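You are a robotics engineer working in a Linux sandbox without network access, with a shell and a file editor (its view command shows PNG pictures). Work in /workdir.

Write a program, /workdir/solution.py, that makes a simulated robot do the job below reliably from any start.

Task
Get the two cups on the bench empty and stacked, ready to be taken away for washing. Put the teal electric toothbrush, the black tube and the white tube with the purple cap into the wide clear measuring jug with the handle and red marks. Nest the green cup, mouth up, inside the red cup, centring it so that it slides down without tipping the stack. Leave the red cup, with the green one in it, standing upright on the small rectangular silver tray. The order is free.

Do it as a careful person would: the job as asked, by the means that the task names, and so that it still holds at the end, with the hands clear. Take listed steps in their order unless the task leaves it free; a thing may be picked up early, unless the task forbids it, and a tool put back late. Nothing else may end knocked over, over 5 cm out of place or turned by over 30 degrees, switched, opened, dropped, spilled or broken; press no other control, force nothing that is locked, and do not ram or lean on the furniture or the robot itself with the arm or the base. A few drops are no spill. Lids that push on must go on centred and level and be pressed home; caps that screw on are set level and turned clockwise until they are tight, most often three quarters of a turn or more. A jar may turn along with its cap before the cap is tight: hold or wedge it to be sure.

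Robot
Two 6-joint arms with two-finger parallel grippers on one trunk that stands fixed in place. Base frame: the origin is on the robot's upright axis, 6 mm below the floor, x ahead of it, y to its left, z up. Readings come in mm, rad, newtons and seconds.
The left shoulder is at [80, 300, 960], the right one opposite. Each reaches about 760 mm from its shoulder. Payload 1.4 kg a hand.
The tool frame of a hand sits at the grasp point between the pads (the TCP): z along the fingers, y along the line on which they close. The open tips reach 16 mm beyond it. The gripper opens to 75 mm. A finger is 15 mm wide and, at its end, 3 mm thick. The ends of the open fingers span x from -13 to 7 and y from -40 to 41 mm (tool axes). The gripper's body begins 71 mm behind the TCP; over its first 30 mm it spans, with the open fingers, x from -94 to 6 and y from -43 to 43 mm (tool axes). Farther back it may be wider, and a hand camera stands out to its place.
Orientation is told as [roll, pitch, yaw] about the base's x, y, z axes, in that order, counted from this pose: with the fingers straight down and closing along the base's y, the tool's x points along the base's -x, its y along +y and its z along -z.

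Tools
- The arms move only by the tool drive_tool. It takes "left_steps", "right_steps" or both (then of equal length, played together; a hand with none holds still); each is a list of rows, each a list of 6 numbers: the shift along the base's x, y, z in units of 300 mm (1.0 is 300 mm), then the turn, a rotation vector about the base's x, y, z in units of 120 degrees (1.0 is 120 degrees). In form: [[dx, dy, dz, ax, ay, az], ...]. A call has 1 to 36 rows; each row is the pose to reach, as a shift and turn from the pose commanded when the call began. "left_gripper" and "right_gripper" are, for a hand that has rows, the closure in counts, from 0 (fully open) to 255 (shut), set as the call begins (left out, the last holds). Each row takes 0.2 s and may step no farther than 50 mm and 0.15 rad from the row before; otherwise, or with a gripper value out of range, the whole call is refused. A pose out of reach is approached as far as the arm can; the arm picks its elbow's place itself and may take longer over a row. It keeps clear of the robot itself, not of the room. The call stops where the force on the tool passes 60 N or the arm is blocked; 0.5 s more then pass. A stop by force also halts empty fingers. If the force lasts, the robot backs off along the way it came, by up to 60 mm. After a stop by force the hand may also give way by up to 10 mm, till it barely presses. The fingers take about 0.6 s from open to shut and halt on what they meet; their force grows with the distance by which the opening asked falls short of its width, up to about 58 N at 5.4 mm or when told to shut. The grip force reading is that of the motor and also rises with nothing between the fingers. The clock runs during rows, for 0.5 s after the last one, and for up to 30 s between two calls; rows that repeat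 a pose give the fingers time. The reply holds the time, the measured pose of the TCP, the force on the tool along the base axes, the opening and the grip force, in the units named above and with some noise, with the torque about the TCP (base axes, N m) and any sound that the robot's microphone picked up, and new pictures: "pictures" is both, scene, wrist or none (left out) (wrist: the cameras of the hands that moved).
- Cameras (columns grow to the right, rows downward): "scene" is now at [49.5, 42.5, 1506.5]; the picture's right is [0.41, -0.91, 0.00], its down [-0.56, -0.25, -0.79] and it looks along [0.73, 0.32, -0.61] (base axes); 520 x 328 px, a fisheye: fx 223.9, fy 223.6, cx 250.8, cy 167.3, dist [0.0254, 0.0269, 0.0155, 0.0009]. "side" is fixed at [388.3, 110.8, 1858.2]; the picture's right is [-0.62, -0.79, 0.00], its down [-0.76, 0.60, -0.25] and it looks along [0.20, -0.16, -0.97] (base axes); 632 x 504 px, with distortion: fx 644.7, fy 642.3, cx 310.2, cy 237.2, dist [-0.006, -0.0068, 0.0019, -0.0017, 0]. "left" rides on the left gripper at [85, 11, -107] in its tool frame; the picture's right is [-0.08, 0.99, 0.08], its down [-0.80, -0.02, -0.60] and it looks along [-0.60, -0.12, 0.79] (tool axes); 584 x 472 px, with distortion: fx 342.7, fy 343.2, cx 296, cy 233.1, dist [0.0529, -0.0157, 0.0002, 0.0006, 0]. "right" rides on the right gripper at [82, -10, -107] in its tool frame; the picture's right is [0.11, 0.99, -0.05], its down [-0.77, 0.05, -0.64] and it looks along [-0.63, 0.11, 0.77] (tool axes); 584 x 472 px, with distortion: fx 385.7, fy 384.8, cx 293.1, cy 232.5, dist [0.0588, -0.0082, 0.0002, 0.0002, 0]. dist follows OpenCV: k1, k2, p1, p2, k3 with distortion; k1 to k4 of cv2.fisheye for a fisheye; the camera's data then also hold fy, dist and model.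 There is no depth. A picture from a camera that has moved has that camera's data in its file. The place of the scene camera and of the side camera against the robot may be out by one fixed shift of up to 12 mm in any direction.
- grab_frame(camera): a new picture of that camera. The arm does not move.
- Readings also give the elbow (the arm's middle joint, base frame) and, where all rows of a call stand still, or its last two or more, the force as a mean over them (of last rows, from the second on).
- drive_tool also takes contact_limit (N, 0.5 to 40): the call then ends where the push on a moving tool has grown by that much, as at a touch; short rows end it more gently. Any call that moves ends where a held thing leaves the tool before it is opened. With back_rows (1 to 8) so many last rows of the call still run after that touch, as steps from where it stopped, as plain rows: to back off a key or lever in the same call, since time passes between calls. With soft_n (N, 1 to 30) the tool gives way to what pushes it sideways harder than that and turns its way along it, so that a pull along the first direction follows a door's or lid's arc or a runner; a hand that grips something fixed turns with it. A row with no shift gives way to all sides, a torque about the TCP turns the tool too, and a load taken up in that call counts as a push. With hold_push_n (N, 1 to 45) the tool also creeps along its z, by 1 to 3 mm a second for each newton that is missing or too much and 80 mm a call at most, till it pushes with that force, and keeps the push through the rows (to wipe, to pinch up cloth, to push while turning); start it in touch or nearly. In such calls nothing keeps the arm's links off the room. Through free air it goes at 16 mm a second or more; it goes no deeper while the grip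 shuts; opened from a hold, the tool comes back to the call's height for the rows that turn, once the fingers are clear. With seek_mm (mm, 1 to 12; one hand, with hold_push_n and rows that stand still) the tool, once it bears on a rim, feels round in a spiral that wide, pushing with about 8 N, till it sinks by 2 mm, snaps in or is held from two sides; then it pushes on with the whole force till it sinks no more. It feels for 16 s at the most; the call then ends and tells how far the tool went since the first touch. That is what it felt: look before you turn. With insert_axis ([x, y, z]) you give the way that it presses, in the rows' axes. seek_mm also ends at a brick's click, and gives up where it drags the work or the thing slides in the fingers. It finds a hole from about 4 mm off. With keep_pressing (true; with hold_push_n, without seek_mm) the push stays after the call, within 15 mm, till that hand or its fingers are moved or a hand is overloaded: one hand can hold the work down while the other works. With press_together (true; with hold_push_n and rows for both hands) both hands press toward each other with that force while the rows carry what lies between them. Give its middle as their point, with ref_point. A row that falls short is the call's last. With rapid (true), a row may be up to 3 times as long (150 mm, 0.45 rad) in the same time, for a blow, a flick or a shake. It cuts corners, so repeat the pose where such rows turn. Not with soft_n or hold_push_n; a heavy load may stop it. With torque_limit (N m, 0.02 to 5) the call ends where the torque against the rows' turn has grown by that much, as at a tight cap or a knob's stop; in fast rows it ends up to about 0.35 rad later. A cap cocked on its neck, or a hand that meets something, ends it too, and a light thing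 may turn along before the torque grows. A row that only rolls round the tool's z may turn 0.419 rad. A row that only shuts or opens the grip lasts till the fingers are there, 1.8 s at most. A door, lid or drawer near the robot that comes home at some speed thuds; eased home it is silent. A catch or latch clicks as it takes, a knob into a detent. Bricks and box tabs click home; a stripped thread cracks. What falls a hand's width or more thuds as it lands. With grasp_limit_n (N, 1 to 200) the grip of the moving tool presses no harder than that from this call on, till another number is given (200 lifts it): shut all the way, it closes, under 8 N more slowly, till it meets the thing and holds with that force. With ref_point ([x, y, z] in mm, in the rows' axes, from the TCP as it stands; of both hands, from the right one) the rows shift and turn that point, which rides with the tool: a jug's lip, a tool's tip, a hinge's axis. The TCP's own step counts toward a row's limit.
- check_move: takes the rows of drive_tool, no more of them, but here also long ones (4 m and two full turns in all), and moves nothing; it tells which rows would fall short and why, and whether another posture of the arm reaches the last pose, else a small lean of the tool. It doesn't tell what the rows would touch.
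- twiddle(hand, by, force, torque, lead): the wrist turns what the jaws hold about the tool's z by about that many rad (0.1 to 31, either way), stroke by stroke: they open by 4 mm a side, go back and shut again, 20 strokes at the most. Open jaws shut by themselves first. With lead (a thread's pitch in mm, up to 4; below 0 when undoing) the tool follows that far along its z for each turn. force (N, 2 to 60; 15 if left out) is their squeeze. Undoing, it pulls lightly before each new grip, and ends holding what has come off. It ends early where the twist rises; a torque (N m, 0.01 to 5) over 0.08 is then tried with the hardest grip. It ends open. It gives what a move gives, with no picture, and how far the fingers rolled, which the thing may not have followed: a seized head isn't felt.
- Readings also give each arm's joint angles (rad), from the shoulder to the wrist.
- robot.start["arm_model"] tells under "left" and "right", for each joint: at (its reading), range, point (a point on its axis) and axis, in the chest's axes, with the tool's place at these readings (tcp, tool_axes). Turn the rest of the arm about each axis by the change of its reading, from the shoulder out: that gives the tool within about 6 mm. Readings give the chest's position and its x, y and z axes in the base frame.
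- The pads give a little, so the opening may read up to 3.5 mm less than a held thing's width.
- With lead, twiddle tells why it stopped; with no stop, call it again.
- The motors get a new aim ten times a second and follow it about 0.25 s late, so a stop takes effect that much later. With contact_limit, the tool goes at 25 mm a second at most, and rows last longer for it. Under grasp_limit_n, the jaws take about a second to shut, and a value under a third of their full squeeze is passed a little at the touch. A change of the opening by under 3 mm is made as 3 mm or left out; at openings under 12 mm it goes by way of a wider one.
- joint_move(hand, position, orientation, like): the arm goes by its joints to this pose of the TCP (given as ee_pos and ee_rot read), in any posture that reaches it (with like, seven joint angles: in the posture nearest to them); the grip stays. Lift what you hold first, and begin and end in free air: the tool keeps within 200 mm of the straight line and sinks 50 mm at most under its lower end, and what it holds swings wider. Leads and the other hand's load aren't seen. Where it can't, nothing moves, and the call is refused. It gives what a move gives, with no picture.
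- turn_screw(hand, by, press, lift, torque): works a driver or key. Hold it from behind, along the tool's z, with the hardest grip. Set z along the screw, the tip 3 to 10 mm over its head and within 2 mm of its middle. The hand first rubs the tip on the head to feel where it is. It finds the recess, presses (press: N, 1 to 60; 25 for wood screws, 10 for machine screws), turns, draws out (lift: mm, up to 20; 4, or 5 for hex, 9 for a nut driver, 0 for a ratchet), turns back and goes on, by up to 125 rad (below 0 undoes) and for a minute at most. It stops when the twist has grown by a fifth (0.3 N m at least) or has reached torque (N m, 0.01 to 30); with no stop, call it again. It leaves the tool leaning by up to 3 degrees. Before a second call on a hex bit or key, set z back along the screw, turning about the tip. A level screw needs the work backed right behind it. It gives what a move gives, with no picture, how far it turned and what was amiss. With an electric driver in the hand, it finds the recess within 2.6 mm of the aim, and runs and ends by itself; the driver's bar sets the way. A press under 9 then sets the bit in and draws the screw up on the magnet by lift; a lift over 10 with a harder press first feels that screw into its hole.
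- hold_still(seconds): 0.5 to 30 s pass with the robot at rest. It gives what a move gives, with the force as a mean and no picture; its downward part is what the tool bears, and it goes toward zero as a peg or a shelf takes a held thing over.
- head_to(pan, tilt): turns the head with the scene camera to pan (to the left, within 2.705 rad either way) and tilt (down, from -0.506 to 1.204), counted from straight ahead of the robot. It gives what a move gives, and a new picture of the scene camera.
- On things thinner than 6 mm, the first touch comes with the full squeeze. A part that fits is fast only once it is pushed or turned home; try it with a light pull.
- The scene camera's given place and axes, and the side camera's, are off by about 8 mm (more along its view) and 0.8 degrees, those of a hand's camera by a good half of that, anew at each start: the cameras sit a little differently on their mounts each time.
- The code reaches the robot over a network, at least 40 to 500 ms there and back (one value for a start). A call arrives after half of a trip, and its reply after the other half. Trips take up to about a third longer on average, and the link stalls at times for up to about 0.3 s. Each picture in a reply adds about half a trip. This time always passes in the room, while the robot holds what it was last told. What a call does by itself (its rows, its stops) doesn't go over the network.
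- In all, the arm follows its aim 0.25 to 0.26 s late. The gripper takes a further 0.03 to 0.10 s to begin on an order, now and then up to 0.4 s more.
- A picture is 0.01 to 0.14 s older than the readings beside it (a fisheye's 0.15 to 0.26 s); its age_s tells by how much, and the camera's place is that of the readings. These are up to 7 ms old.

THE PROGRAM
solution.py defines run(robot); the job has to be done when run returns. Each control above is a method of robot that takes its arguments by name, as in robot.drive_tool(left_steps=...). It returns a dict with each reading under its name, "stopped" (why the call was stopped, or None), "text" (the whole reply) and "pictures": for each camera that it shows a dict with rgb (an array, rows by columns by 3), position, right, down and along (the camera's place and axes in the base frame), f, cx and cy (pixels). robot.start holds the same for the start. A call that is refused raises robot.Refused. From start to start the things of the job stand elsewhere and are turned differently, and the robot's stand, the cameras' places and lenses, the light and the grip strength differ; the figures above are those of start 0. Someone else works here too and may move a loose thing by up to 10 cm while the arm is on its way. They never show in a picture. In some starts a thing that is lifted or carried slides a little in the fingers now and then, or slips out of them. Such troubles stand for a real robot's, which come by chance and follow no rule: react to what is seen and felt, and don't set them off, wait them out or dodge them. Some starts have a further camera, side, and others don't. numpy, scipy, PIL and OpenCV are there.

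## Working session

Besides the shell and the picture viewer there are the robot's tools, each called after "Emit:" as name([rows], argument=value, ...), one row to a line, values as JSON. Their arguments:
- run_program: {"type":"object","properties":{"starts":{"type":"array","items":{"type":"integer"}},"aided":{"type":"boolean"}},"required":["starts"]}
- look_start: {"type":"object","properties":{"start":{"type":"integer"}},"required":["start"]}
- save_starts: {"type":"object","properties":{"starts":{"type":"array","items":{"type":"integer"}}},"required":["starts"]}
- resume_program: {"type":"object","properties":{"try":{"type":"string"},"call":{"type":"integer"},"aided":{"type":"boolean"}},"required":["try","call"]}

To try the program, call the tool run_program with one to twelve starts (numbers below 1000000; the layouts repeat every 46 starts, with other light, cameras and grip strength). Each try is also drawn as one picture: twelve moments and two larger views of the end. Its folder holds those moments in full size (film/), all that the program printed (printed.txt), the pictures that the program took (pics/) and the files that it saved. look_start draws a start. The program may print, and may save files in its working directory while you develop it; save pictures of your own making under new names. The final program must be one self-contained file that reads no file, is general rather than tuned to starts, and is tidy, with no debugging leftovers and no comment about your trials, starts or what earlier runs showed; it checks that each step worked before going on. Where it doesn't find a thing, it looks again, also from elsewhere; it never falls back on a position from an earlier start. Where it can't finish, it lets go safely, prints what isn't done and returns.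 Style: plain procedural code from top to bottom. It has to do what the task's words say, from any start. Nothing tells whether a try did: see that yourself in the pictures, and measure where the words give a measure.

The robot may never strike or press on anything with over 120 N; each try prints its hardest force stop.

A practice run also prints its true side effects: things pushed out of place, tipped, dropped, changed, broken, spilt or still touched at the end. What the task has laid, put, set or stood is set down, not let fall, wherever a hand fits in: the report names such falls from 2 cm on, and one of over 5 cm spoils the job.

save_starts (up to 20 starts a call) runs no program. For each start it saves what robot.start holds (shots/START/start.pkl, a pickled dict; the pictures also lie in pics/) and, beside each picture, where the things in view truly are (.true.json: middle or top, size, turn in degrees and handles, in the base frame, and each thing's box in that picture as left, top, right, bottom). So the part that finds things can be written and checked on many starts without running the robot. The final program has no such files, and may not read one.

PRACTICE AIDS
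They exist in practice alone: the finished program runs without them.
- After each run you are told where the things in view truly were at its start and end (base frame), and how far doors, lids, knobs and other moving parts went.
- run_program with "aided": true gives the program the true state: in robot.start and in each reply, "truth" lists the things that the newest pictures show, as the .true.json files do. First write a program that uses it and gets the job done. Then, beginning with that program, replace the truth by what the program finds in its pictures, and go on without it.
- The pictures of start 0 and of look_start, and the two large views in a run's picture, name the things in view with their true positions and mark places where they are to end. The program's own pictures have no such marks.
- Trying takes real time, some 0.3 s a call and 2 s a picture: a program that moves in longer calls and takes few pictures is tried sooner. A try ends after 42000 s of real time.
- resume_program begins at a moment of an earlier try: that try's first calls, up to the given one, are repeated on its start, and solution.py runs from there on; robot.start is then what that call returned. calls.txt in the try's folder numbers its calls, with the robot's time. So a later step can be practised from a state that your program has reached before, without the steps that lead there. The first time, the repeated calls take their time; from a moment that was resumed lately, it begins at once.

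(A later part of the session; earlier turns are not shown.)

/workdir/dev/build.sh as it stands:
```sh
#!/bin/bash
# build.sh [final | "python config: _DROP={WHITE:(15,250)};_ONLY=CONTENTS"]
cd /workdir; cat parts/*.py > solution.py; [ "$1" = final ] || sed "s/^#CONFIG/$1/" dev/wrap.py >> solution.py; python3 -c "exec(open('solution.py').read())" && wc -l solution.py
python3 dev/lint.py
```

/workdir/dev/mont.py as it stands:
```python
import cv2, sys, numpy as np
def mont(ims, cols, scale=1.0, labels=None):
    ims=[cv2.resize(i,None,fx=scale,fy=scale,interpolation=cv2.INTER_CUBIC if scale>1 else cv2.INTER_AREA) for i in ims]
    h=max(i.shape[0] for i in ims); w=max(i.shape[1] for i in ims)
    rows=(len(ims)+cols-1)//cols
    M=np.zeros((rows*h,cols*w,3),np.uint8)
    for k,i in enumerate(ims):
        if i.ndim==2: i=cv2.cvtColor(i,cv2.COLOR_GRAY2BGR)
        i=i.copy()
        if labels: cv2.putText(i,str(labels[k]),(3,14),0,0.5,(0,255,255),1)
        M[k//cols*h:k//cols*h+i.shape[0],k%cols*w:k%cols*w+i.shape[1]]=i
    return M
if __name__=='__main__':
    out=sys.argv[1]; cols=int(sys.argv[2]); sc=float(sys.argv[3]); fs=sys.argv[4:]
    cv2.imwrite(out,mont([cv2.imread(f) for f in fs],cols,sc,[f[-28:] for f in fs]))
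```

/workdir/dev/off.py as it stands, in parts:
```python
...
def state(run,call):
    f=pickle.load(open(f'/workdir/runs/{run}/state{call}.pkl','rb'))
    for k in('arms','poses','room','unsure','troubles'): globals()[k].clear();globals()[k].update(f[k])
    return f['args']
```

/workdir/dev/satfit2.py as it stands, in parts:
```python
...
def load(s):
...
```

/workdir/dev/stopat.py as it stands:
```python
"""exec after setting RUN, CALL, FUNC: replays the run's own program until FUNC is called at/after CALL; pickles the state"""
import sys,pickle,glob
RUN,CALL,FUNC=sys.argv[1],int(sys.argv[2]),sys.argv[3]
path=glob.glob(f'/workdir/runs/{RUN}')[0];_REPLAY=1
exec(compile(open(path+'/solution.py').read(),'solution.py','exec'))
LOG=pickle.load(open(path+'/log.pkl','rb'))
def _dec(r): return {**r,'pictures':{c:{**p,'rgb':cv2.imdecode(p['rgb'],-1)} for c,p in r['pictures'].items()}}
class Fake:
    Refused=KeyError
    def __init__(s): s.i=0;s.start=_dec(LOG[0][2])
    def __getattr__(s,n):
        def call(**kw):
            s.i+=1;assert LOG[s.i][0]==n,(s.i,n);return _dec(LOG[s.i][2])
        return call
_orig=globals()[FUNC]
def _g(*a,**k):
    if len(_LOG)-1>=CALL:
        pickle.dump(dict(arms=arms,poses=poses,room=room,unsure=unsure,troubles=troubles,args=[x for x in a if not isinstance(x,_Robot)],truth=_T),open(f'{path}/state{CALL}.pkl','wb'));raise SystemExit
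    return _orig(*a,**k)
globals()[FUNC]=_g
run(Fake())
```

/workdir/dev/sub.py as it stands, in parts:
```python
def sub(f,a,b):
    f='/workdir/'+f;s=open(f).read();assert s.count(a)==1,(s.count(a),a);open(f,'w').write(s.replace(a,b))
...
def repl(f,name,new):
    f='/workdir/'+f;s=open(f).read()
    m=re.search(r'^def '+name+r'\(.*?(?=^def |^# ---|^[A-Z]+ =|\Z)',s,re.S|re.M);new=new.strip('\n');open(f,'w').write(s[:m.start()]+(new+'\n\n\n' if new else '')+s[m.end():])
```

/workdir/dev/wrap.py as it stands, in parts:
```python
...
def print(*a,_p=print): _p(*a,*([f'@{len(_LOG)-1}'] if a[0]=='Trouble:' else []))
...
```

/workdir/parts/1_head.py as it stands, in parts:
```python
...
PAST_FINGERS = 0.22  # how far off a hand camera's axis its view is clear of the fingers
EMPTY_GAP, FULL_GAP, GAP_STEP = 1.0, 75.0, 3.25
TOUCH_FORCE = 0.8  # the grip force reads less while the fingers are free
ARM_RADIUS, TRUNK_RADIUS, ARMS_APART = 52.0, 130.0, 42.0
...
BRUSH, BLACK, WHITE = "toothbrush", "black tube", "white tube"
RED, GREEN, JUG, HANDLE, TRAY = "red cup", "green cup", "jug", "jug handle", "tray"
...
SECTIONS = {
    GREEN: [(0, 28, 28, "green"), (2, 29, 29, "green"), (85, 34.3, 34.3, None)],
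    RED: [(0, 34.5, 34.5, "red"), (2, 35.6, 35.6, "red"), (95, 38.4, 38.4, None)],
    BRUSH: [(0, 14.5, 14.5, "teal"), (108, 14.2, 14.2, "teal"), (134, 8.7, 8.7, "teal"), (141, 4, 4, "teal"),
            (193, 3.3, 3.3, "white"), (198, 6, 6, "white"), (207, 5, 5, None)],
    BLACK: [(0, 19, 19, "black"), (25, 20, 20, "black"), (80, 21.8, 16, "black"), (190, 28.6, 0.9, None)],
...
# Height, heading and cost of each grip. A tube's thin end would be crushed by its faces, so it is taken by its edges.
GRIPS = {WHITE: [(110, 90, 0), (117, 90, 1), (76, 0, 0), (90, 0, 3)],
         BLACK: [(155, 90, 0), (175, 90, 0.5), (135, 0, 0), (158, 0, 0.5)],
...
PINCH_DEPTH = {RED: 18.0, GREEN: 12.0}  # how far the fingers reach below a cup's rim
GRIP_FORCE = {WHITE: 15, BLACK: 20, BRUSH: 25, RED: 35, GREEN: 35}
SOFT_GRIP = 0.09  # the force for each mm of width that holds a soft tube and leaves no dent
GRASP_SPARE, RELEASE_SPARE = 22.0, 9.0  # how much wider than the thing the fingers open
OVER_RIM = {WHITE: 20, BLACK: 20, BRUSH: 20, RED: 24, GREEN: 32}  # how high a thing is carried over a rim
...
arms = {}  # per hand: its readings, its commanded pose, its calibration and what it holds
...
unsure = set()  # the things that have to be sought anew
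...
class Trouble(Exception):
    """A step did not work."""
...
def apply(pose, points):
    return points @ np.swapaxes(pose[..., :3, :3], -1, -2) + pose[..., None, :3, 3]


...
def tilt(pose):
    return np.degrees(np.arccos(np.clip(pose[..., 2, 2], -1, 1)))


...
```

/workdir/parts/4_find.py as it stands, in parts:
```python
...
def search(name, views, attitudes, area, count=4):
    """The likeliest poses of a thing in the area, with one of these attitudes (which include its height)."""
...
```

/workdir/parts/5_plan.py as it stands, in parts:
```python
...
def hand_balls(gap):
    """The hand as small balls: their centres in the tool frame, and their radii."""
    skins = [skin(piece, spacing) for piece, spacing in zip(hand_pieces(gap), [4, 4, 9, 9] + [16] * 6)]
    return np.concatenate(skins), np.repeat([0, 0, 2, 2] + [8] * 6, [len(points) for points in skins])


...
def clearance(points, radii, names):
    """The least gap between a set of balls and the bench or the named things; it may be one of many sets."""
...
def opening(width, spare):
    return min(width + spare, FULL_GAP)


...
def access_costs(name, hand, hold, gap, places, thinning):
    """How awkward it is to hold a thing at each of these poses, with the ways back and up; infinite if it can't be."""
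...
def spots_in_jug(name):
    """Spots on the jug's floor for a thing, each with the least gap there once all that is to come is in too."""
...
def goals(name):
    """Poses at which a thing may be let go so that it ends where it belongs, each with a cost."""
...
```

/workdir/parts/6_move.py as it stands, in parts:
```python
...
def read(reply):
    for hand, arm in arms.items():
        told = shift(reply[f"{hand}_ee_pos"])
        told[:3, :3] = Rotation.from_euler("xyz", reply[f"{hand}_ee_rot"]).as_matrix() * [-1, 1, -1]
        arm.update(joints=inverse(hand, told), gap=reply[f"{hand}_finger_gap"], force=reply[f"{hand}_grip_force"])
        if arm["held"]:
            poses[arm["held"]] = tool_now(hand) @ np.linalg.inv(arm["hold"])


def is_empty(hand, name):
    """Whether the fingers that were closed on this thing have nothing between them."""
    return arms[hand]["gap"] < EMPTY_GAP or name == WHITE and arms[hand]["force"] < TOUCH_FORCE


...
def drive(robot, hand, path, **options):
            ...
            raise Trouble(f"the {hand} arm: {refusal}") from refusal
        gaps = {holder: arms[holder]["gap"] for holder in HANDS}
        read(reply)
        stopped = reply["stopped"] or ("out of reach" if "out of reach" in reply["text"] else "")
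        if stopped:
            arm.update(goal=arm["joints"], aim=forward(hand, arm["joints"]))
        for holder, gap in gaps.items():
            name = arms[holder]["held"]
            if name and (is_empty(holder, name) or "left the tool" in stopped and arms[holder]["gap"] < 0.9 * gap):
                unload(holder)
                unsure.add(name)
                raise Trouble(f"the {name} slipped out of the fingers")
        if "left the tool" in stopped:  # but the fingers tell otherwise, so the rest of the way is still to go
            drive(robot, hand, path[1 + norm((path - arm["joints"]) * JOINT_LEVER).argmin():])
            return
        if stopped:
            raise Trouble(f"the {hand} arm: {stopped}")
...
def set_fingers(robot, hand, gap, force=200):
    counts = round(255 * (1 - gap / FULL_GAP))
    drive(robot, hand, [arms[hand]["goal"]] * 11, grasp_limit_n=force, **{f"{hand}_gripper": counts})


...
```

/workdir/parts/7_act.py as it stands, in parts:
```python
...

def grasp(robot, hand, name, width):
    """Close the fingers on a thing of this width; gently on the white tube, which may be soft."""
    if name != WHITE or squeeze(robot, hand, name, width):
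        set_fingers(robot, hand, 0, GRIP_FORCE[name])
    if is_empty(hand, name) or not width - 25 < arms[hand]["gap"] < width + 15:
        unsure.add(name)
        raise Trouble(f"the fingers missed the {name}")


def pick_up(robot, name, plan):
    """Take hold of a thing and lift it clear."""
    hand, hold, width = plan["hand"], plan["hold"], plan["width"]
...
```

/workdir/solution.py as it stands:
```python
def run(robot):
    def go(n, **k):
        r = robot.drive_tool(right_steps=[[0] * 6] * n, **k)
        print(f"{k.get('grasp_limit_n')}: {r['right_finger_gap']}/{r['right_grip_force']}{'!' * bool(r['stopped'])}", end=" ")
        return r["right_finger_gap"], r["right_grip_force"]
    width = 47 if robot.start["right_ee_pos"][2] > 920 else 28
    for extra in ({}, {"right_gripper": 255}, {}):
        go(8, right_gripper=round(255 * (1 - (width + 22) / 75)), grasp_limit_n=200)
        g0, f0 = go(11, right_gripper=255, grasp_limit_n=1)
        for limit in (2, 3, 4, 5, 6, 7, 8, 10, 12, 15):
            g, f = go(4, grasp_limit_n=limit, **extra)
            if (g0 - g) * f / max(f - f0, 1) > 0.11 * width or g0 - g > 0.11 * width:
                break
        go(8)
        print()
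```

```bash
cd /workdir && python3 - <<'E'
import sys;sys.path.insert(0,'dev')
from sub import *
sub('parts/1_head.py','EMPTY_GAP, FULL_GAP, GAP_STEP = 1.0, 75.0, 3.25\nTOUCH_FORCE = 0.8  # the grip force reads less while the fingers are free','EMPTY_GAP, FULL_GAP, PAD_GIVE = 1.0, 75.0, 3.0')
sub('parts/1_head.py','''GRIP_FORCE = {WHITE: 15, BLACK: 20, BRUSH: 25, RED: 35, GREEN: 35}
SOFT_GRIP = 0.09  # the force for each mm of width that holds a soft tube and leaves no dent
''','''GRIP_FORCE = {WHITE: 6, BLACK: 20, BRUSH: 25, RED: 35, GREEN: 35}
FACE_FORCE = 2  # on the faces of the white tube, which dent more easily than its edges
MOST_GIVE = 0.11  # the share of its width by which a thing may give in the grip
''')
sub('parts/1_head.py','(76, 0, 0), (90, 0, 3)]','(60, 0, 0), (76, 0, 1), (90, 0, 4)]')
repl('parts/6_move.py','is_empty','')
sub('parts/6_move.py',', gap=reply[f"{hand}_finger_gap"], force=reply[f"{hand}_grip_force"])',', gap=reply[f"{hand}_finger_gap"])')
sub('parts/6_move.py','''            if name and (is_empty(holder, name) or "left the tool" in stopped and arms[holder]["gap"] < 0.9 * gap):''',
'''            if name and arms[holder]["gap"] < max(EMPTY_GAP, (gap - 5) * ("left the tool" in stopped)):''')
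repl('parts/7_act.py','squeeze','')
repl('parts/7_act.py','grasp','''
def grasp(robot, hand, name, width):
    """Close the fingers on a thing of this width."""
    arm = arms[hand]
    by_faces = name == WHITE and width < 2 * SECTIONS[WHITE][2][1]
    set_fingers(robot, hand, 0, FACE_FORCE if by_faces else GRIP_FORCE[name])
    if not max(EMPTY_GAP, width - 25) < arm["gap"] < width + 15:
        unsure.add(name)
        raise Trouble(f"the fingers missed the {name}")
    arm["give"] = np.clip(width - PAD_GIVE - arm["gap"], 0, MOST_GIVE * width)
''')
E
dev/build.sh; cat dev/tr.py dev/moves.py | head -40; python3 dev/tr.py 047_start107 128 156 | cut -c1-170; python3 dev/tr.py 047_start112 88 106 | cut -c1-170
```

```text
1778 solution.py
undefined [] unused ['build_edges'] long []
"""tr.py RUN lo hi [all]: compact trace"""
import sys,re
lo,hi=int(sys.argv[2]),int(sys.argv[3]);c=0;cur=''
for l in open(f'/workdir/runs/{sys.argv[1]}/trace.txt'):
    m=re.match(r'(\d+) \[',l)
    if m: c=int(m[1])
    if '========' in l: cur=l.split('======== ')[1][:5]
    if not lo<=c<=hi: continue
    if 'fit_resting' in l and len(sys.argv)<5 and cur not in l and float(re.search(r'score (\S+)',l)[1])>.3: continue
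    l=re.sub(r' +',' ',l).replace('[ ','[').replace(' ]',']').replace('fit_resting','R').replace('best_fit','H').replace('check_hold','  ').replace(' views ',' v').replace('score ','s').replace('moved ','m')
    print(re.sub(r'(\d\d)\.\d?(?=[] ])',r'\1',re.sub(r' \[\d+\]','',l,count=1)).rstrip()[:200])
"""moves.py RUN [name]: when things moved while not held"""
import pickle,sys,numpy as np
L=pickle.load(open(f'/workdir/runs/{sys.argv[1]}/log.pkl','rb'));last={}
for i,(m,kw,r) in enumerate(L):
    for q in r.get('truth') or []:
        if 'yaw' in q and any(k in q['name'] for k in sys.argv[2:]):
            v=np.r_[q['centre'],q['yaw'],q['tilt']]
            if abs(v-last.get(q['name'],0)).max()>3: print(i,q['name'],v.astype(int).tolist(),[k for k in kw if 'steps' in k or 'gripper' in k]);last[q['name']]=v
    for l in r['text'].split('\n'):
        if 'heard' in l: print(i,l)
128 set_fingers right 44 -> 44 F 4.7
129 set_fingers right 41 -> 41 F 12.2
133 settle right miss [-0.1 -1.5 2.] [-0.1 -0. -0.2] lead [-0. -0.4 -0.4 -0.6 -0. -0.1] F [-5.6, -5.5, -3.2]
135 H white [572 81 923] tilt 1.2 err [1. -0.4 4.4] ttilt 1 dyaw 3 s0.47 m4.1 v2
135    False gap 41 hold [-1.3 0. 117] h82 p55
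145 H white [661 -249 1054] tilt 15 err [1.3 -1.9 3.3] ttilt 17 dyaw 4 s0.48 m3.6 v3
145    True gap 41 hold [-0.2 0.4 115] h79 p57
152 H white [663 -252 1045] tilt 16 err [1.3 -1. 2.6] ttilt 18 dyaw 10 s0.41 m0.3 v2
152    False gap 41 hold [-0.2 0.4 115] h79 p57
154 STOP stopped in row 1 (right hand): the held thing left the tool; the commanded pose is now the measured one ['left_ft_force: [0.7, 0.6, 0.0]', 'left_grip_force: 0.0'
Trouble: the white tube slipped out of the fingers @154
155 set_fingers right 52 -> 52 F 0.1
88 R white [686 -64 879] tilt 0.0 err [-0.3 -0.4 -0.5] ttilt 0 dyaw 2 s0.41 m0.7 v3
93 R white [687 -65 881] tilt 0.0 err [0.7 -1.1 1.5] ttilt 0 dyaw 2 s0.33 m2.4 v2
98 set_fingers right 31 -> 32 F 0.1
99 set_fingers right 28 -> 29 F 0.1
100 set_fingers right 25 -> 26 F 0.1
101 set_fingers right 21 -> 23 F 12.8
102 set_fingers right 18 -> 23 F 12.3
103 set_fingers right 0 -> 23 F 12.8
104 STOP stopped in row 8 (right hand): the held thing left the tool; the commanded pose is now the measured one ['left_ft_force: [-1.1, 0.8, -1.3]', 'left_mean force: [4
Trouble: the white tube slipped out of the fingers @104
105 set_fingers right 17 -> 17 F 0.1
```

```bash
cd /workdir && cat > dev/calls.py <<'E'
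"""calls.py RUN lo hi hand name..: readings and truth per call"""
import pickle,sys
L=pickle.load(open(f'/workdir/runs/{sys.argv[1]}/log.pkl','rb'));h=sys.argv[4]
for i in range(int(sys.argv[2]),int(sys.argv[3])+1):
    m,kw,r=L[i]
    if m=='drive_tool' and h+'_steps' in kw: print(i,len(kw[h+'_steps']),kw.get(h+'_gripper',''),[round(v) for v in r[h+'_ee_pos']],[round(v) for v in r[h+'_ft_force']],r[h+'_finger_gap'],r[h+'_grip_force'],(r['stopped'] or '')[:17],*[f"{t['name'][:4]}{[round(v) for v in t['centre']]} t{t['tilt']} y{t['yaw']:.0f}" for t in r.get('truth') or [] if 'yaw' in t and any(k in t['name'] for k in sys.argv[5:])])
E
python3 dev/calls.py 047_start107 146 157 right gel jug; echo; python3 dev/calls.py 047_start112 102 106 right gel; echo; python3 dev/tr.py 047_start107 245 318 | cut -c1-150; python3 dev/moves.py 047_start107 jug electric gel | tail -12
```

```text
146 6  [656, -250, 1094] [6, 0, 2] 41.9 12.0  meas[665, -267, 900] t0 y-82 hair[662, -253, 1054] t18 y-81
147 5  [656, -250, 1088] [5, 1, 2] 41.9 11.7  meas[665, -267, 900] t0 y-82 hair[662, -253, 1048] t18 y-81
148 3  [656, -249, 1087] [0, 0, 1] 41.9 11.8  meas[665, -267, 900] t0 y-82 hair[662, -252, 1047] t18 y-81
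149 3  [656, -249, 1087] [0, 0, 1] 41.9 11.8  meas[665, -267, 900] t0 y-82 hair[662, -252, 1047] t18 y-81
150 3  [656, -249, 1085] [-1, 0, 1] 41.9 11.5  meas[665, -267, 900] t0 y-82 hair[662, -252, 1046] t18 y-81
153 12  [668, -247, 1039] [-6, 0, -2] 41.4 9.6  meas[665, -267, 900] t0 y-82 hair[669, -249, 997] t12 y-77
154 3  [669, -247, 1039] [0, 1, 0] 41.2 0.1 stopped in row 1  meas[665, -267, 900] t0 y-82 hair[685, -249, 895] t2 y-79
155 11 77 [668, -247, 1039] [-5, 0, -1] 52.2 0.1  meas[665, -267, 900] t0 y-82 hair[683, -248, 894] t0 y-79
156 11  [633, -250, 1097] [2, 0, 0] 52.2 0.0  meas[665, -267, 900] t0 y-82 hair[683, -248, 894] t0 y-79
157 11 0 [631, -250, 1094] [0, 0, -2] 75.0 0.1  meas[665, -267, 900] t0 y-82 hair[683, -248, 894] t0 y-79

102 11 194 [690, -63, 895] [0, 1, 1] 23.7 12.3  hair[688, -65, 882] t0 y-177
103 11 255 [690, -63, 895] [0, 0, 1] 23.7 12.8  hair[688, -65, 882] t0 y-177
104 8  [693, -61, 934] [-6, -3, 0] 8.1 25.5 stopped in row 8  hair[687, -65, 882] t2 y-174
105 11 197 [693, -62, 934] [3, 1, -1] 17.0 0.1  hair[686, -67, 882] t0 y-173
106 11  [676, -62, 995] [0, -1, -2] 17.0 0.1  hair[686, -67, 882] t0 y-173

245 H black [647 -272 1092] tilt 2.7 err [0.1 -0.2 1.3] ttilt 2 dyaw -1 s0.56 m5.4 v3
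245    True gap 56 hold [0.2 -4.9 173] h-90 p84
247 travel right miss [0.4 0.1 9.1] [-0.2 -1.1 -0.3] lead [0. -0.5 -1. -1. 0. 0.1] F [2.3, -0.2, 0.8]
253 H black [646 -273 1077] tilt 1.2 err [0.4 -1.1 1.9] ttilt 1 dyaw -0 s0.58 m2.4 v2
253    False gap 56 hold [0.2 -4.9 173] h-90 p84
258 H black [645 -274 1022] tilt 1.3 err [-0.6 -1.3 1.6] ttilt 1 dyaw -0 s0.61 m3.3 v2
258    False gap 56 hold [0.2 -4.9 173] h-90 p84
259 glide right miss [4.9 -0.5 35] [-0.9 -6.5 0.4] lead [0. -0.4 -0.6 -1.3 -0.2 -0.1] F [1.3, -0.9, 4.7]
259 settle right miss [4.9 -0.5 35] [-0.9 -6.5 0.4] lead [0. -0.3 -0.4 -0.9 -0.1 -0.] F [1.3, -0.9, 4.7]
261 H black [658 -276 969] tilt 7.1 err [-1. -1.9 2.6] ttilt 8 dyaw -0 s0.46 m5.1 v2
261    False gap 56 hold [0.2 -4.9 173] h-90 p84
Trouble: the black tube doesn't go in @262
271 H black [641 -270 1082] tilt 0.5 err [-0.7 0.6 3.2] ttilt 1 dyaw -1 s0.60 m1.3 v3
271    True gap 55 hold [-0.8 -7. 172] h-97 p84
278 H black [645 -269 1078] tilt 0.7 err [-0.8 0.2 3.3] ttilt 1 dyaw -2 s0.69 m1.6 v2
278    False gap 55 hold [-0.8 -7. 172] h-97 p84
284 H black [644 -268 1025] tilt 0.9 err [-1.4 0.7 3.8] ttilt 1 dyaw -2 s0.58 m2.7 v2
284    False gap 54 hold [-0.8 -7. 172] h-97 p84
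285 glide right miss [5.1 -0.1 36] [-0.5 -5.7 0.5] lead [0.1 -0.3 -1.2 -0.6 -0.3 0.1] F [0.2, -0.4, 4.1]
285 settle right miss [5.1 -0.1 36] [-0.5 -5.7 0.5] lead [0.1 -0.2 -0.8 -0.4 -0.2 0.] F [0.2, -0.4, 4.1]
287 H black [656 -270 970] tilt 4.9 err [-1.7 0.3 3.4] ttilt 7 dyaw -1 s0.49 m2.5 v2
287    False gap 54 hold [-0.8 -7. 172] h-97 p84
Trouble: the black tube doesn't go in @288
296 H black [644 -268 1091] tilt 0.6 err [-1.1 1.2 3.7] ttilt 2 dyaw -3 s0.57 m3.4 v3
296    True gap 53 hold [-1.4 -7.7 171] h-101 p84
305 H black [658 -273 1079] tilt 0.9 err [-0.7 0.4 4.2] ttilt 2 dyaw -3 s0.67 m1.9 v2
305    False gap 53 hold [-1.4 -7.7 171] h-101 p84
308 settle right miss [-0.5 -0.7 -1.9] [0. 0.2 -0.] lead [0.1 -0.6 -0.3 -1.5 -0.2 0.1] F [-5.9, 1.4, -2.5]
310 H black [659 -274 1021] tilt 1.2 err [-0.1 -0.5 3.7] ttilt 2 dyaw -1 s0.54 m3.8 v2
310    False gap 53 hold [-1.4 -7.7 171] h-101 p84
314 H black [659 -274 933] tilt 0.7 err [-1. 0.1 4.6] ttilt 2 dyaw -1 s0.45 m2.8 v2
314    False gap 53 hold [-1.4 -7.7 171] h-101 p84
316 set_fingers right 63 -> 62 F 0.3
191 electric toothbrush [654, -275, 1099, 44, 2] ['right_steps']
196 electric toothbrush [641, -234, 1094, 33, 0] ['right_steps']
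197 electric toothbrush [640, -235, 1085, 33, 0] ['right_steps']
199 electric toothbrush [642, -234, 1090, 33, 1] ['right_steps']
203 electric toothbrush [642, -234, 1034, 33, 0] ['right_steps']
207 electric toothbrush [643, -234, 943, 33, 0] ['right_steps']
210 electric toothbrush [642, -234, 936, 33, 1] ['right_steps']
259 electric toothbrush [645, -234, 936, 37, 1] ['right_steps']
259 hair gel tube [689, -246, 894, -71, 0] ['right_steps']
262 electric toothbrush [643, -234, 935, 33, 0] ['right_steps']
285 electric toothbrush [646, -233, 936, 39, 1] ['right_steps']
288 electric toothbrush [642, -231, 935, 24, 0] ['right_steps']
```

```bash
cd /workdir && cat runs/03[3-7]*/trace.txt runs/047*/trace.txt | grep "^Trouble" | sed 's/ @.*//' | sort | uniq -c | sort -rn; ls -d runs/03[3-7]* runs/047* | wc -l; grep -H "doesn't go in\|out of reach @" runs/03[3-7]*/trace.txt runs/047*/trace.txt | sed 's/runs.//;s/.trace.txt:Trouble://'; python3 - <<'E'
import pickle
L=pickle.load(open('runs/047_start107/log.pkl','rb'))
for i in (258,259,285):
  print([(t['name'],t['centre'],t.get('size')) for t in L[i][2]['truth'] if 'tooth' in t['name']],L[i][2].get('right_ee_pos'),L[i][2].get('right_ee_rot'))
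E
```

```text
      6 Trouble: the red cup doesn't go in
      6 Trouble: not seen where expected: red cup
      5 Trouble: not seen where expected: jug
      4 Trouble: the white tube slipped out of the fingers
      4 Trouble: the green cup slipped out of the fingers
      4 Trouble: the black tube slipped out of the fingers
      4 Trouble: the black tube doesn't go in
      4 Trouble: not seen where expected: green cup
      3 Trouble: the red cup slipped out of the fingers
      3 Trouble: not seen where expected: white tube
      2 Trouble: the fingers missed the white tube
      1 Trouble: the left arm: out of reach
      1 Trouble: the green cup doesn't go in
      1 Trouble: not seen where expected: red cup, jug
55
034_start60 the green cup doesn't go in @319
034_start64 the black tube doesn't go in @237
036_start59 the red cup doesn't go in @251
036_start67 the black tube doesn't go in @194
037_start76 the red cup doesn't go in @289
037_start81 the red cup doesn't go in @307
037_start81 the red cup doesn't go in @336
047_start107 the black tube doesn't go in @262
047_start107 the black tube doesn't go in @288
047_start107 the red cup doesn't go in @379
047_start112 the left arm: out of reach @423
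047_start122 the red cup doesn't go in @316
[('electric toothbrush', [643.0, -234.0, 935.0], [30.0, 30.0, 207.0]), ('toothbrush head', [647.0, -240.0, 1032.0], None)] None None
[('electric toothbrush', [645.0, -234.0, 936.0], [30.0, 30.0, 207.0]), ('toothbrush head', [652.0, -240.0, 1032.0], None)] [667.9, -261.7, 1037.2] [-1.026, -1.459, 1.808]
[('electric toothbrush', [646.0, -233.0, 936.0], [30.0, 30.0, 207.0]), ('toothbrush head', [653.0, -238.0, 1032.0], None), ('toothbrush button', [657.0, -247.0, 927.0], None)] [668.7, -255.5, 1037.5] [-0.819, -1.456, 1.684]
```

```bash
cd /workdir && python3 dev/tr.py 047_start107 345 400 | cut -c1-150 | grep -v " R "; echo; python3 dev/tr.py 047_start122 290 330 | cut -c1-150| grep -v " R "
```

```text
347 settle left miss [2.3 -1.1 3.9] [-0.4 -1.1 -0.1] lead [0. -0.5 -1. -0.2 -0.2 -0.4] F [3.6, -1.1, 0.5]
349 H red c [656 -3.4 904] tilt 0.7 err [-0.8 0.9 3.3] ttilt 1 s0.53 m2.8 v2
349    False gap 8.8 hold [15 31 89] h-25 p60
358 H red c [625 298 908] tilt 0.9 err [-3.2 -0.2 3.] ttilt 1 s0.68 m5.1 v3
358    True gap 8.7 hold [16 30 88] h-21 p60
359 travel left miss [7.2 -1.4 9.7] [0.4 -2.2 -0.4] lead [0. -0.5 -1. -0.2 -0.2 -0.4] F [-5.8, -0.1, -0.3]
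360 glide left miss [3.9 -0.2 4.7] [0.5 -1.2 -0.3] lead [0. -0.5 -1. -0.2 -0.2 -0.4] F [-0.3, -0.5, 1.7]
363 H red c [628 297 899] tilt 0.5 err [-3.7 -0.7 2.8] ttilt 1 s0.61 m0.6 v2
363    False gap 8.7 hold [16 30 88] h-21 p60
368 H red c [627 296 893] tilt 0.6 err [-3.6 -1.2 2.8] ttilt 1 s0.61 m0.9 v2
368    False gap 8.7 hold [16 30 88] h-21 p60
369 glide left miss [4.4 0.3 9.1] [0.1 -1.9 -0.1] lead [0.1 -0.5 -0.9 0.4 -0.1 -0.6] F [-0.1, -0.8, 2.2]
376 settle left miss [4.9 -1.4 7.4] [-0.2 -1.9 -0.] lead [0.1 -0.3 -0.6 0.3 -0.1 -0.4] F [-1.5, 0.2, 2.6]
378 H red c [635 295 888] tilt 3.1 err [-2.9 -2.1 2.] ttilt 3 s0.57 m2.6 v2
378    False gap 8.7 hold [16 30 88] h-21 p60
Trouble: the red cup doesn't go in @379
388 H red c [629 295 903] tilt 0.9 err [-3. -2.7 3.] ttilt 1 s0.67 m1.7 v3
388    True gap 8.5 hold [16 29 89] h-22 p60
393 H red c [627 297 897] tilt 0.4 err [-2.7 -0.5 2.2] ttilt 1 s0.61 m0.5 v2
393    False gap 8.5 hold [16 29 89] h-22 p60
396 H red c [628 296 894] tilt 0.6 err [-2.8 -0.8 2.5] ttilt 1 s0.60 m0.1 v2
396    False gap 8.5 hold [16 29 89] h-22 p60

291 H red c [713 103 904] tilt 3.0 err [-4.1 -1.7 2.8] ttilt 3 s0.62 m3.1 v3
291    True gap 8.1 hold [-26 -20 90] h-56 p58
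292 travel left miss [0.1 -3.1 6.7] [-0.5 -0.8 -0.3] lead [0. -0.5 -0.3 -1.1 0. 0.] F [-8.6, 3.0, -1.6]
298 H red c [706 100 892] tilt 0.9 err [-3.7 -0.6 3.8] ttilt 1 s0.56 m1.2 v2
298    False gap 7.9 hold [-26 -20 90] h-56 p58
303 settle left miss [-0. 0.4 2.1] [0. 0. 0.1] lead [0. 0. -1.2 -0.3 0. 0.1] F [-4.6, 2.2, -1.4]
305 H red c [707 100 889] tilt 1.0 err [-4.1 -0.8 3.7] ttilt 1 s0.58 m0.9 v2
305    False gap 7.8 hold [-26 -20 90] h-56 p58
306 glide left miss [2.4 -0.9 8.1] [-0.2 -0.8 0.] lead [0. 0. -1.2 -0.3 0. 0.1] F [-4.7, 1.4, 0.4]
313 settle left miss [3.2 -1.1 7.6] [-0.2 -1. -0.] lead [0. 0. -0.8 -0.2 0. 0.1] F [-3.8, 1.5, 1.4]
315 H red c [712 98 880] tilt 2.5 err [-5.2 -1.3 3.4] ttilt 2 s0.53 m2.3 v2
315    False gap 7.8 hold [-26 -20 90] h-56 p58
Trouble: the red cup doesn't go in @316
324 H red c [710 98 902] tilt 0.8 err [-3.1 -2.1 2.9] ttilt 1 s0.61 m2.9 v3
324    True gap 7.7 hold [-26 -20 89] h-53 p57
326 glide left miss [-1. -0.1 -6.5] [0.2 0.8 -0.] lead [0. 0. -0.8 -0.2 0. 0.1] F [3.0, -0.7, -1.1]
330 H red c [708 106 891] tilt 1.2 err [-4.6 -2.3 4.6] ttilt 1 s0.52 m0.6 v2
330    False gap 7.5 hold [-26 -20 89] h-53 p57
```

```bash
cd /workdir && cat parts/4_find.py | sed -n 1,223p | grep -n "def resting_freedom" -A16; python3 - <<'E'
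import glob,re,numpy as np
rows=[]
for p in sorted(glob.glob('runs/03[3-7]*/trace.txt')+glob.glob('runs/047*/trace.txt')):
    cur=None;tray=held=None;out=None
    for l in open(p):
        m=re.search(r'survey bench (\S+) gauge \[(.*)\]',l)
        if m: bench=float(m[1]);g=float(m[2].split()[2])
        if '====' in l: cur=l.split('======== ')[1][:3]
        m=re.search(r'(fit_resting tray|best_fit red c) \[(.*?)\].*err \[(.*?)\]',l)
        if m and cur=='red':
            v=(float(m[2].split()[2]),float(m[3].split()[2]))
            if 'tray' in m[1]:
                if 'views 3' in l: tray=v
            else:
                held=v
                if tray: out=(tray[1],held[1],bench+6.25-(tray[0]-tray[1]))
    if out: rows.append(out)
r=np.array(rows);np.set_printoptions(precision=1,linewidth=200)
print(r.mean(0),r.std(0));print(np.sort(r[:,1]-r[:,0]));print(np.sort(r[:,1]-r[:,2]))
E
```

```text
63:def resting_freedom(name, slide, lean=0.0, rise=1.5):
64-    """The freedom of a thing that is not held, from mm and degrees."""
65-    return np.diag([*np.radians([lean, lean, 2 * slide * (name in (*TUBES, TRAY))]), slide, slide, rise])
66-
67-
68-def held_freedom(pose, tool):
69-    """The freedom of a thing between the fingers: above all, it may swing about their pads and slide down."""
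70-    turns = np.r_[np.radians([[2], [8], [2]]) * tool[:3, :3].T, [0.08 * pose[:3, 2]]]
71-    return np.r_[np.c_[turns, np.cross(turns, pose[:3, 3] - tool[:3, 3])], np.diag([0, 0, 0, 2, 2, 5])[3:]]
72-
73-
74-def slice_evidence(views, depth_maps, grid):
75-    """Over a level grid of points: the mean colour maps and the mean edge, turned into the grid's plane."""
76-    total, count = np.zeros(grid.shape[:2] + (len(COLOURS) + 2,), np.float32), np.ones(grid.shape[:2])
77-    for view, depth_map in zip(views, depth_maps):
78-        pixels, depth = project(view, grid)
79-        seen = in_sight(depth_map, pixels, depth)
[-2.5  2.4 -2.5] [1.3 1.3 0.9]
[0.1 0.9 1.5 2.  2.4 2.7 2.8 3.2 3.3 3.3 3.4 3.4 3.6 3.6 3.6 3.7 3.7 3.8 3.8 4.  4.  4.1 4.4 4.4 4.5 4.7 4.7 4.7 4.8 5.  5.  5.  5.  5.1 5.1 5.2 5.5 5.5 5.7 5.8 5.8 5.9 6.  6.8 7.3 7.4 7.5 7.9 8.1
 8.2 8.3 8.5 8.7 8.9]
[0.4 1.7 2.1 2.2 2.6 2.9 2.9 3.1 3.1 3.2 3.2 3.3 3.5 3.5 3.6 3.6 3.7 3.9 4.  4.2 4.2 4.4 4.5 4.6 4.7 4.7 4.7 4.8 4.8 5.  5.2 5.2 5.3 5.4 5.7 5.7 5.8 5.9 5.9 5.9 5.9 6.  6.1 6.2 6.6 6.7 6.9 7.  7.3
 7.5 8.  8.1 9.1 9.4]
```

```bash
cd /workdir && export OMP_NUM_THREADS=1; (python3 dev/stopat.py 047_start107 245 lower & python3 dev/stopat.py 047_start112 415 drive; wait); cat > /tmp/j.py <<'E'
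exec(open('dev/off.py').read())
hand,target=state('047_start107',245);arm=arms[hand]
print({n:(poses[n][:3,3],tilt(poses[n]).round()) for n in (JUG,WHITE,BRUSH)},target[:3,3])
T,c=goals(BLACK);w=opening(arm['gap']+arm['give'],RELEASE_SPARE)
a=access_costs(BLACK,hand,arm['hold'],w,T,1)
for k in np.argsort(a+c)[:8]:
    t=T[k]@arm['hold']
    print(T[k][:3,3],f'{c[k]:.1f} {a[k]:.1f} head {np.degrees(np.arctan2(t[1,2],t[0,2])):.0f}',[round(clearance(apply(t,hand_balls(g)[0]),hand_balls(g)[1],[BRUSH]),1) for g in (w,arm['gap'])])
print(spots_in_jug(BLACK)[1].max())
E
python3 /tmp/j.py; python3 dev/tr.py 047_start112 385 440 | cut -c1-190 | grep -v " R "
```

```text
{'jug': (array([ 659.8, -251.6,  826.8]), np.float64(0.0)), 'white tube': (array([ 680.9, -248.5,  827.5]), np.float64(0.0)), 'toothbrush': (array([ 642.6, -234.5,  828.2]), np.float64(0.0))} [ 645.7 -271.   831.8]
[ 645.7 -271.   831.8] 0.1 5.2 head 46 [np.float64(2.8), np.float64(-0.4)]
[ 642.  -267.6  831.8] 3.6 2.4 head 50 [np.float64(9.7), np.float64(5.6)]
[ 642.  -267.6  831.8] 3.5 2.8 head 42 [np.float64(5.6), np.float64(1.2)]
[ 648.  -267.7  831.8] 3.0 5.8 head 46 [np.float64(2.5), np.float64(-2.0)]
[ 642.  -267.6  831.8] 3.6 5.2 head 34 [np.float64(2.5), np.float64(-1.8)]
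[ 645.7 -271.   831.8] 0.0 9.1 head 54 [np.float64(7.8), np.float64(4.5)]
[ 650.  -273.5  831.8] 0.5 13.1 head 50 [np.float64(1.1), np.float64(0.5)]
[ 648.  -267.7  831.8] 2.9 11.2 head 54 [np.float64(6.0), np.float64(1.8)]
2.1586206896551943
387 set_fingers left 0 -> 5.5 F 34.4
388 glide left miss [-2.6 1.6 -6.4] [0. 1. 0.6] lead [0. -0.5 -0.3 -1.1 0. 0.] F [-0.2, -0.2, -4.1]
391 H green [560 46 886] tilt 2.5 err [1.2 2.5 3.] ttilt 1 s0.47 m3.6 v2
391    False gap 5.5 hold [-25 -18 88] h-44 p46
400 H green [652 308 988] tilt 1.2 err [-0.3 -1.1 1.2] ttilt 0 s0.46 m3.0 v3
400    True gap 5.5 hold [-27 -19 88] h-42 p45
402 glide left miss [-1.9 -0.7 -6.2] [-0.5 1.2 0.] lead [-0. -0.5 -0.7 -1. 0.1 0.3] F [6.8, 0.1, -0.5]
411 H green [647 313 982] tilt 1.3 err [-1.8 -1.2 2.5] ttilt 1 s0.40 m2.9 v2
411    False gap 5.5 hold [-27 -19 88] h-42 p45
414 H green [650 313 947] tilt 0.5 err [1.4 -1.3 1.9] ttilt 1 s0.36 m1.0 v2
414    False gap 5.5 hold [-27 -19 88] h-42 p45
418 H green [650 314 889] tilt 1.1 err [0.2 0.2 2.1] ttilt 1 s0.43 m1.6 v2
418    False gap 5.5 hold [-27 -19 88] h-42 p45
419 glide left miss [2.9 -0.1 7.3] [-0.1 -1.2 -0.] lead [-0.1 -0.5 -1. -1.1 -0.4 0.6] F [0.8, 0.7, 1.3]
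420 set_fingers left 14 -> 14 F 0.1
422 green_rise 2.0
423 STOP None ['left_ft_force: [2.0, 0.4, 0.6]', 'left_mean force: [0.52, -0.3, 0.08]', 'left_grip_force: 0.1', "left hand out of reach, approached as far as the arm can: row 1 (row 1: the a
Trouble: the left arm: out of reach @423
424 set_fingers left 33 -> 32 F 0.0
```

```bash
cd /workdir && python3 dev/tr.py 047_start122 331 600 | cut -c1-150 | grep -v " R \| H \|False gap\|True gap"; python3 dev/moves.py 047_start122 rinse "red cup" tray | tail -32
```

```text
331 glide left miss [1. -0.8 5.9] [-0.1 -0.3 -0.1] lead [0. -0.4 -0.5 -0.6 -0.1 0.1] F [5.8, -1.4, -0.3]
339 glide left miss [1.1 0.3 6.4] [0.1 -0.9 0.4] lead [0. -0.6 -0.1 -0.9 -0.2 0.] F [0.9, 0.3, 1.9]
340 set_fingers left 16 -> 16 F 0.0
344 plan_move ======== green cup left cost 25 width 8 [510 -28 898] h-63 p70 stop None
345 set_fingers left 30 -> 29 F 0.1
360 set_fingers left 0 -> 9.6 F 31.9
361 glide left miss [-3.4 3.2 -9.1] [0.7 1.4 0.4] lead [0. -0.5 -0.3 -1.1 0. 0.] F [-0.6, 0.2, -4.9]
362 settle left miss [-0.8 1.3 -3.8] [0.5 0.7 0.] lead [-0. -0.6 -0.6 -1.3 0.1 0.1] F [-0.2, -0.3, -3.6]
376 glide left miss [-3.2 0.2 -6.9] [0.2 1.5 -0.] lead [-0. -0.6 -0.6 -1.3 0.1 0.1] F [1.7, -0.2, 0.2]
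390 set_fingers left 18 -> 18 F 0.1
393 set_fingers left 27 -> 27 F 0.1
408 green_rise 18.0
408 plan_move ======== green cup left cost 28 width 8 [694 76 926] h-32 p70 stop None
409 set_fingers left 30 -> 29 F 0.0
417 green_rise 18.0
420 green_rise 18.0
423 set_fingers left 0 -> 6.8 F 42.8
424 glide left miss [-2.6 1.4 -13] [0.3 1.9 0.3] lead [0. -0.5 -0.3 -1.1 0. 0.] F [-3.7, -0.3, -4.7]
426 settle left miss [0.3 -0.1 3.3] [-0.2 -0.1 0.1] lead [-0. -0.7 -0.9 -1.6 0.1 0.2] F [-1.0, -0.3, -3.9]
436 travel left miss [-1.6 0.5 -9.4] [0.1 1.3 -0.1] lead [-0. -0.7 -0.9 -1.6 0.1 0.2] F [7.7, -1.6, -1.1]
451 set_fingers left 16 -> 15 F 0.0
454 set_fingers left 25 -> 24 F 0.0
458 green_rise 12.0
469 green_rise 12.0
469 plan_move ======== green cup left cost 29 width 8 [693 77 923] h-32 p70 stop None
470 set_fingers left 30 -> 29 F 0.1
478 green_rise 11.0
484 set_fingers left 0 -> 1.8 F 34.2
485 glide left miss [-5.2 1.7 -17] [0.7 3.2 0.2] lead [0. -0.5 -0.3 -1.1 0. 0.] F [-8.2, 1.6, -4.3]
489 settle left miss [0.3 -0.4 2.7] [-0.1 -0.1 0.2] lead [0. -1.3 -0.5 -2.7 0.1 0.4] F [2.2, -0.5, -2.5]
Trouble: not seen where expected: red cup @493
505 set_fingers left 11 -> 11 F 0.0
518 plan_move ======== red cup left cost inf width 4 [863 -42 841] h113 p68 stop None
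587 green_rise 0.0
Done.
382 rinse mug [707, 104, 946, 122, 0] ['left_steps']
386 rinse mug [708, 104, 893, 122, 1] ['left_steps']
386 red cup [709, 104, 868, 140, 0] ['left_steps']
389 rinse mug [709, 104, 888, 122, 1] ['left_steps']
423 rinse mug [712, 104, 884, 120, 1] ['left_steps', 'left_gripper']
423 red cup [711, 104, 868, 134, 0] ['left_steps', 'left_gripper']
424 rinse mug [708, 105, 971, 120, 2] ['left_steps']
424 red cup [707, 105, 868, 134, 0] ['left_steps']
426 rinse mug [713, 103, 987, 120, 1] ['left_steps']
436 rinse mug [706, 107, 979, 120, 2] ['left_steps']
438 rinse mug [706, 103, 976, 120, 2] ['left_steps']
440 rinse mug [709, 104, 980, 120, 1] ['left_steps']
443 rinse mug [708, 105, 952, 120, 1] ['left_steps']
444 rinse mug [706, 105, 947, 120, 2] ['left_steps']
447 rinse mug [706, 104, 890, 120, 2] ['left_steps']
450 rinse mug [706, 104, 885, 120, 2] ['left_steps']
484 rinse mug [720, 106, 869, 109, 2] ['left_steps', 'left_gripper']
484 red cup [721, 106, 869, 112, 2] ['left_steps', 'left_gripper']
484 jewellery tray [728, 116, 824, 65, 0] ['left_steps', 'left_gripper']
485 rinse mug [712, 107, 956, 109, 6] ['left_steps']
485 red cup [712, 107, 956, 112, 6] ['left_steps']
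485 jewellery tray [717, 120, 824, 64, 0] ['left_steps']
486 rinse mug [716, 106, 966, 109, 4] ['left_steps']
486 red cup [716, 106, 966, 112, 4] ['left_steps']
487 rinse mug [715, 106, 961, 109, 5] ['left_steps']
487 red cup [715, 106, 961, 112, 5] ['left_steps']
488 rinse mug [717, 106, 966, 109, 4] ['left_steps']
488 red cup [717, 106, 966, 112, 4] ['left_steps']
489 rinse mug [720, 105, 977, 109, 2] ['left_steps']
489 red cup [721, 105, 977, 112, 2] ['left_steps']
503 rinse mug [717, 103, 870, 108, 3] ['left_steps']
503 red cup [717, 103, 870, 111, 3] ['left_steps']
```

```bash
cd /workdir && grep -n "def green_rise" -A75 parts/4_find.py; cat dev/raw.py; python3 dev/raw.py 047_start122 391 392 452 453
```

```text
181:def green_rise(views):
182-    """How far the green cup stands above its seat in the red one, or None unless views from above show it in there.
183-
184-    Along upright lines through the cups' far walls, the green begins within the red cup's mouth and ends at its rim.
185-    """
186-    rises = np.arange(-9, 70)
187-    rim = apply(poses[RED], ring(GREEN, height(GREEN), 36) + FLOOR[RED] * UP)
188-    found = []
189-    for view in views:
190-        sight = unit(rim.mean(0) - view["pose"][:3, 3])
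191-        pixels, depth = project(view, rim[np.argsort(rim @ sight)[-7:], None] + rises[:, None] * UP)
192-        seen = in_sight(view["depth"], pixels, depth)[:, rises < 25].all(1) & (sight[2] < -0.2)
193-        for green in sample(view["colours"], pixels)[seen, :, colour_at(GREEN, 0)] > 100:
194-            end = np.cumsum(green - 0.8 * np.maximum.accumulate(green)).argmax()
195-            found.append(rises[end] if green[rises < 0].any() else np.inf)
196-    return max(np.median(found), 0) if found and np.isfinite(np.median(found)) else None
197-
198-
199-def green_sticks(views):
200-    """Whether the green cup has stuck short of its seat. Failing views from above, its wall shows over the red rim."""
201-    rise = green_rise(views)
202-    if rise is not None:
203-        return rise >= SEATED[GREEN]
204-    wall = apply(poses[RED], np.array([ring(GREEN, height(RED) + above, 36) for above in (3, 7)]))
205-    found = []
206-    for view in views:
207-        pixels, depth = project(view, wall[:, np.argsort(unit(wall[0] - view["pose"][:3, 3])[:, 2])[-9:]])
208-        green = sample(view["colours"], pixels)[..., colour_at(GREEN, 0)] > 100
209-        found += list(green.all(0)[in_sight(view["depth"], pixels, depth).all(0)])
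210-    return sum(found) > 0.6 * len(found)
211-
212-
213-def find_handle(views):
214-    """The pose of the jug's handle: where, round the jug, its outline matches best."""
215-    depth_maps = [cover(view, HANDLE) for view in views]
216-
217-    def score(pose):
218-        found = [measure_outline(HANDLE, pose, view, depth_map, 0) for view, depth_map in zip(views, depth_maps)]
219-        return sum(one[5] for one in found if one) / (200 + sum(one[4] for one in found if one))
220-
221-    return max(poses[JUG] @ turn("z", np.radians(np.arange(0, 360, 1.5))) @ shift([HANDLE_REACH, 0, 0]), key=score)
222-
223-
"""raw.py RUN call...: raw pictures"""
import pickle,sys,numpy as np,cv2
L=pickle.load(open(f'/workdir/runs/{sys.argv[1]}/log.pkl','rb'));ims=[]
for c in map(int,sys.argv[2:]):
    for cam,p in L[c][2]['pictures'].items():
        im=cv2.imdecode(p['rgb'],1)[...,::-1].copy();im=cv2.resize(im,(584,472));cv2.putText(im,f'{c} {cam}',(5,20),0,.7,(0,255,255),2);ims.append(im)
        print(c,cam,np.round(p['position']),np.round(p['along'],2))
n=min(3,len(ims));ims+=[ims[0]*0]*(-len(ims)%n)
cv2.imwrite('/tmp/a.png',np.vstack([np.hstack(ims[i:i+n]) for i in range(0,len(ims),n)]))
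391 left [596. 147. 878.] [ 0.8  -0.56  0.24]
392 right [ 340. -187. 1263.] [ 0.51  0.7  -0.49]
452 left [596. 156. 882.] [ 0.75 -0.62  0.23]
453 right [ 339.  -19. 1054.] [ 0.97  0.23 -0.  ]
```

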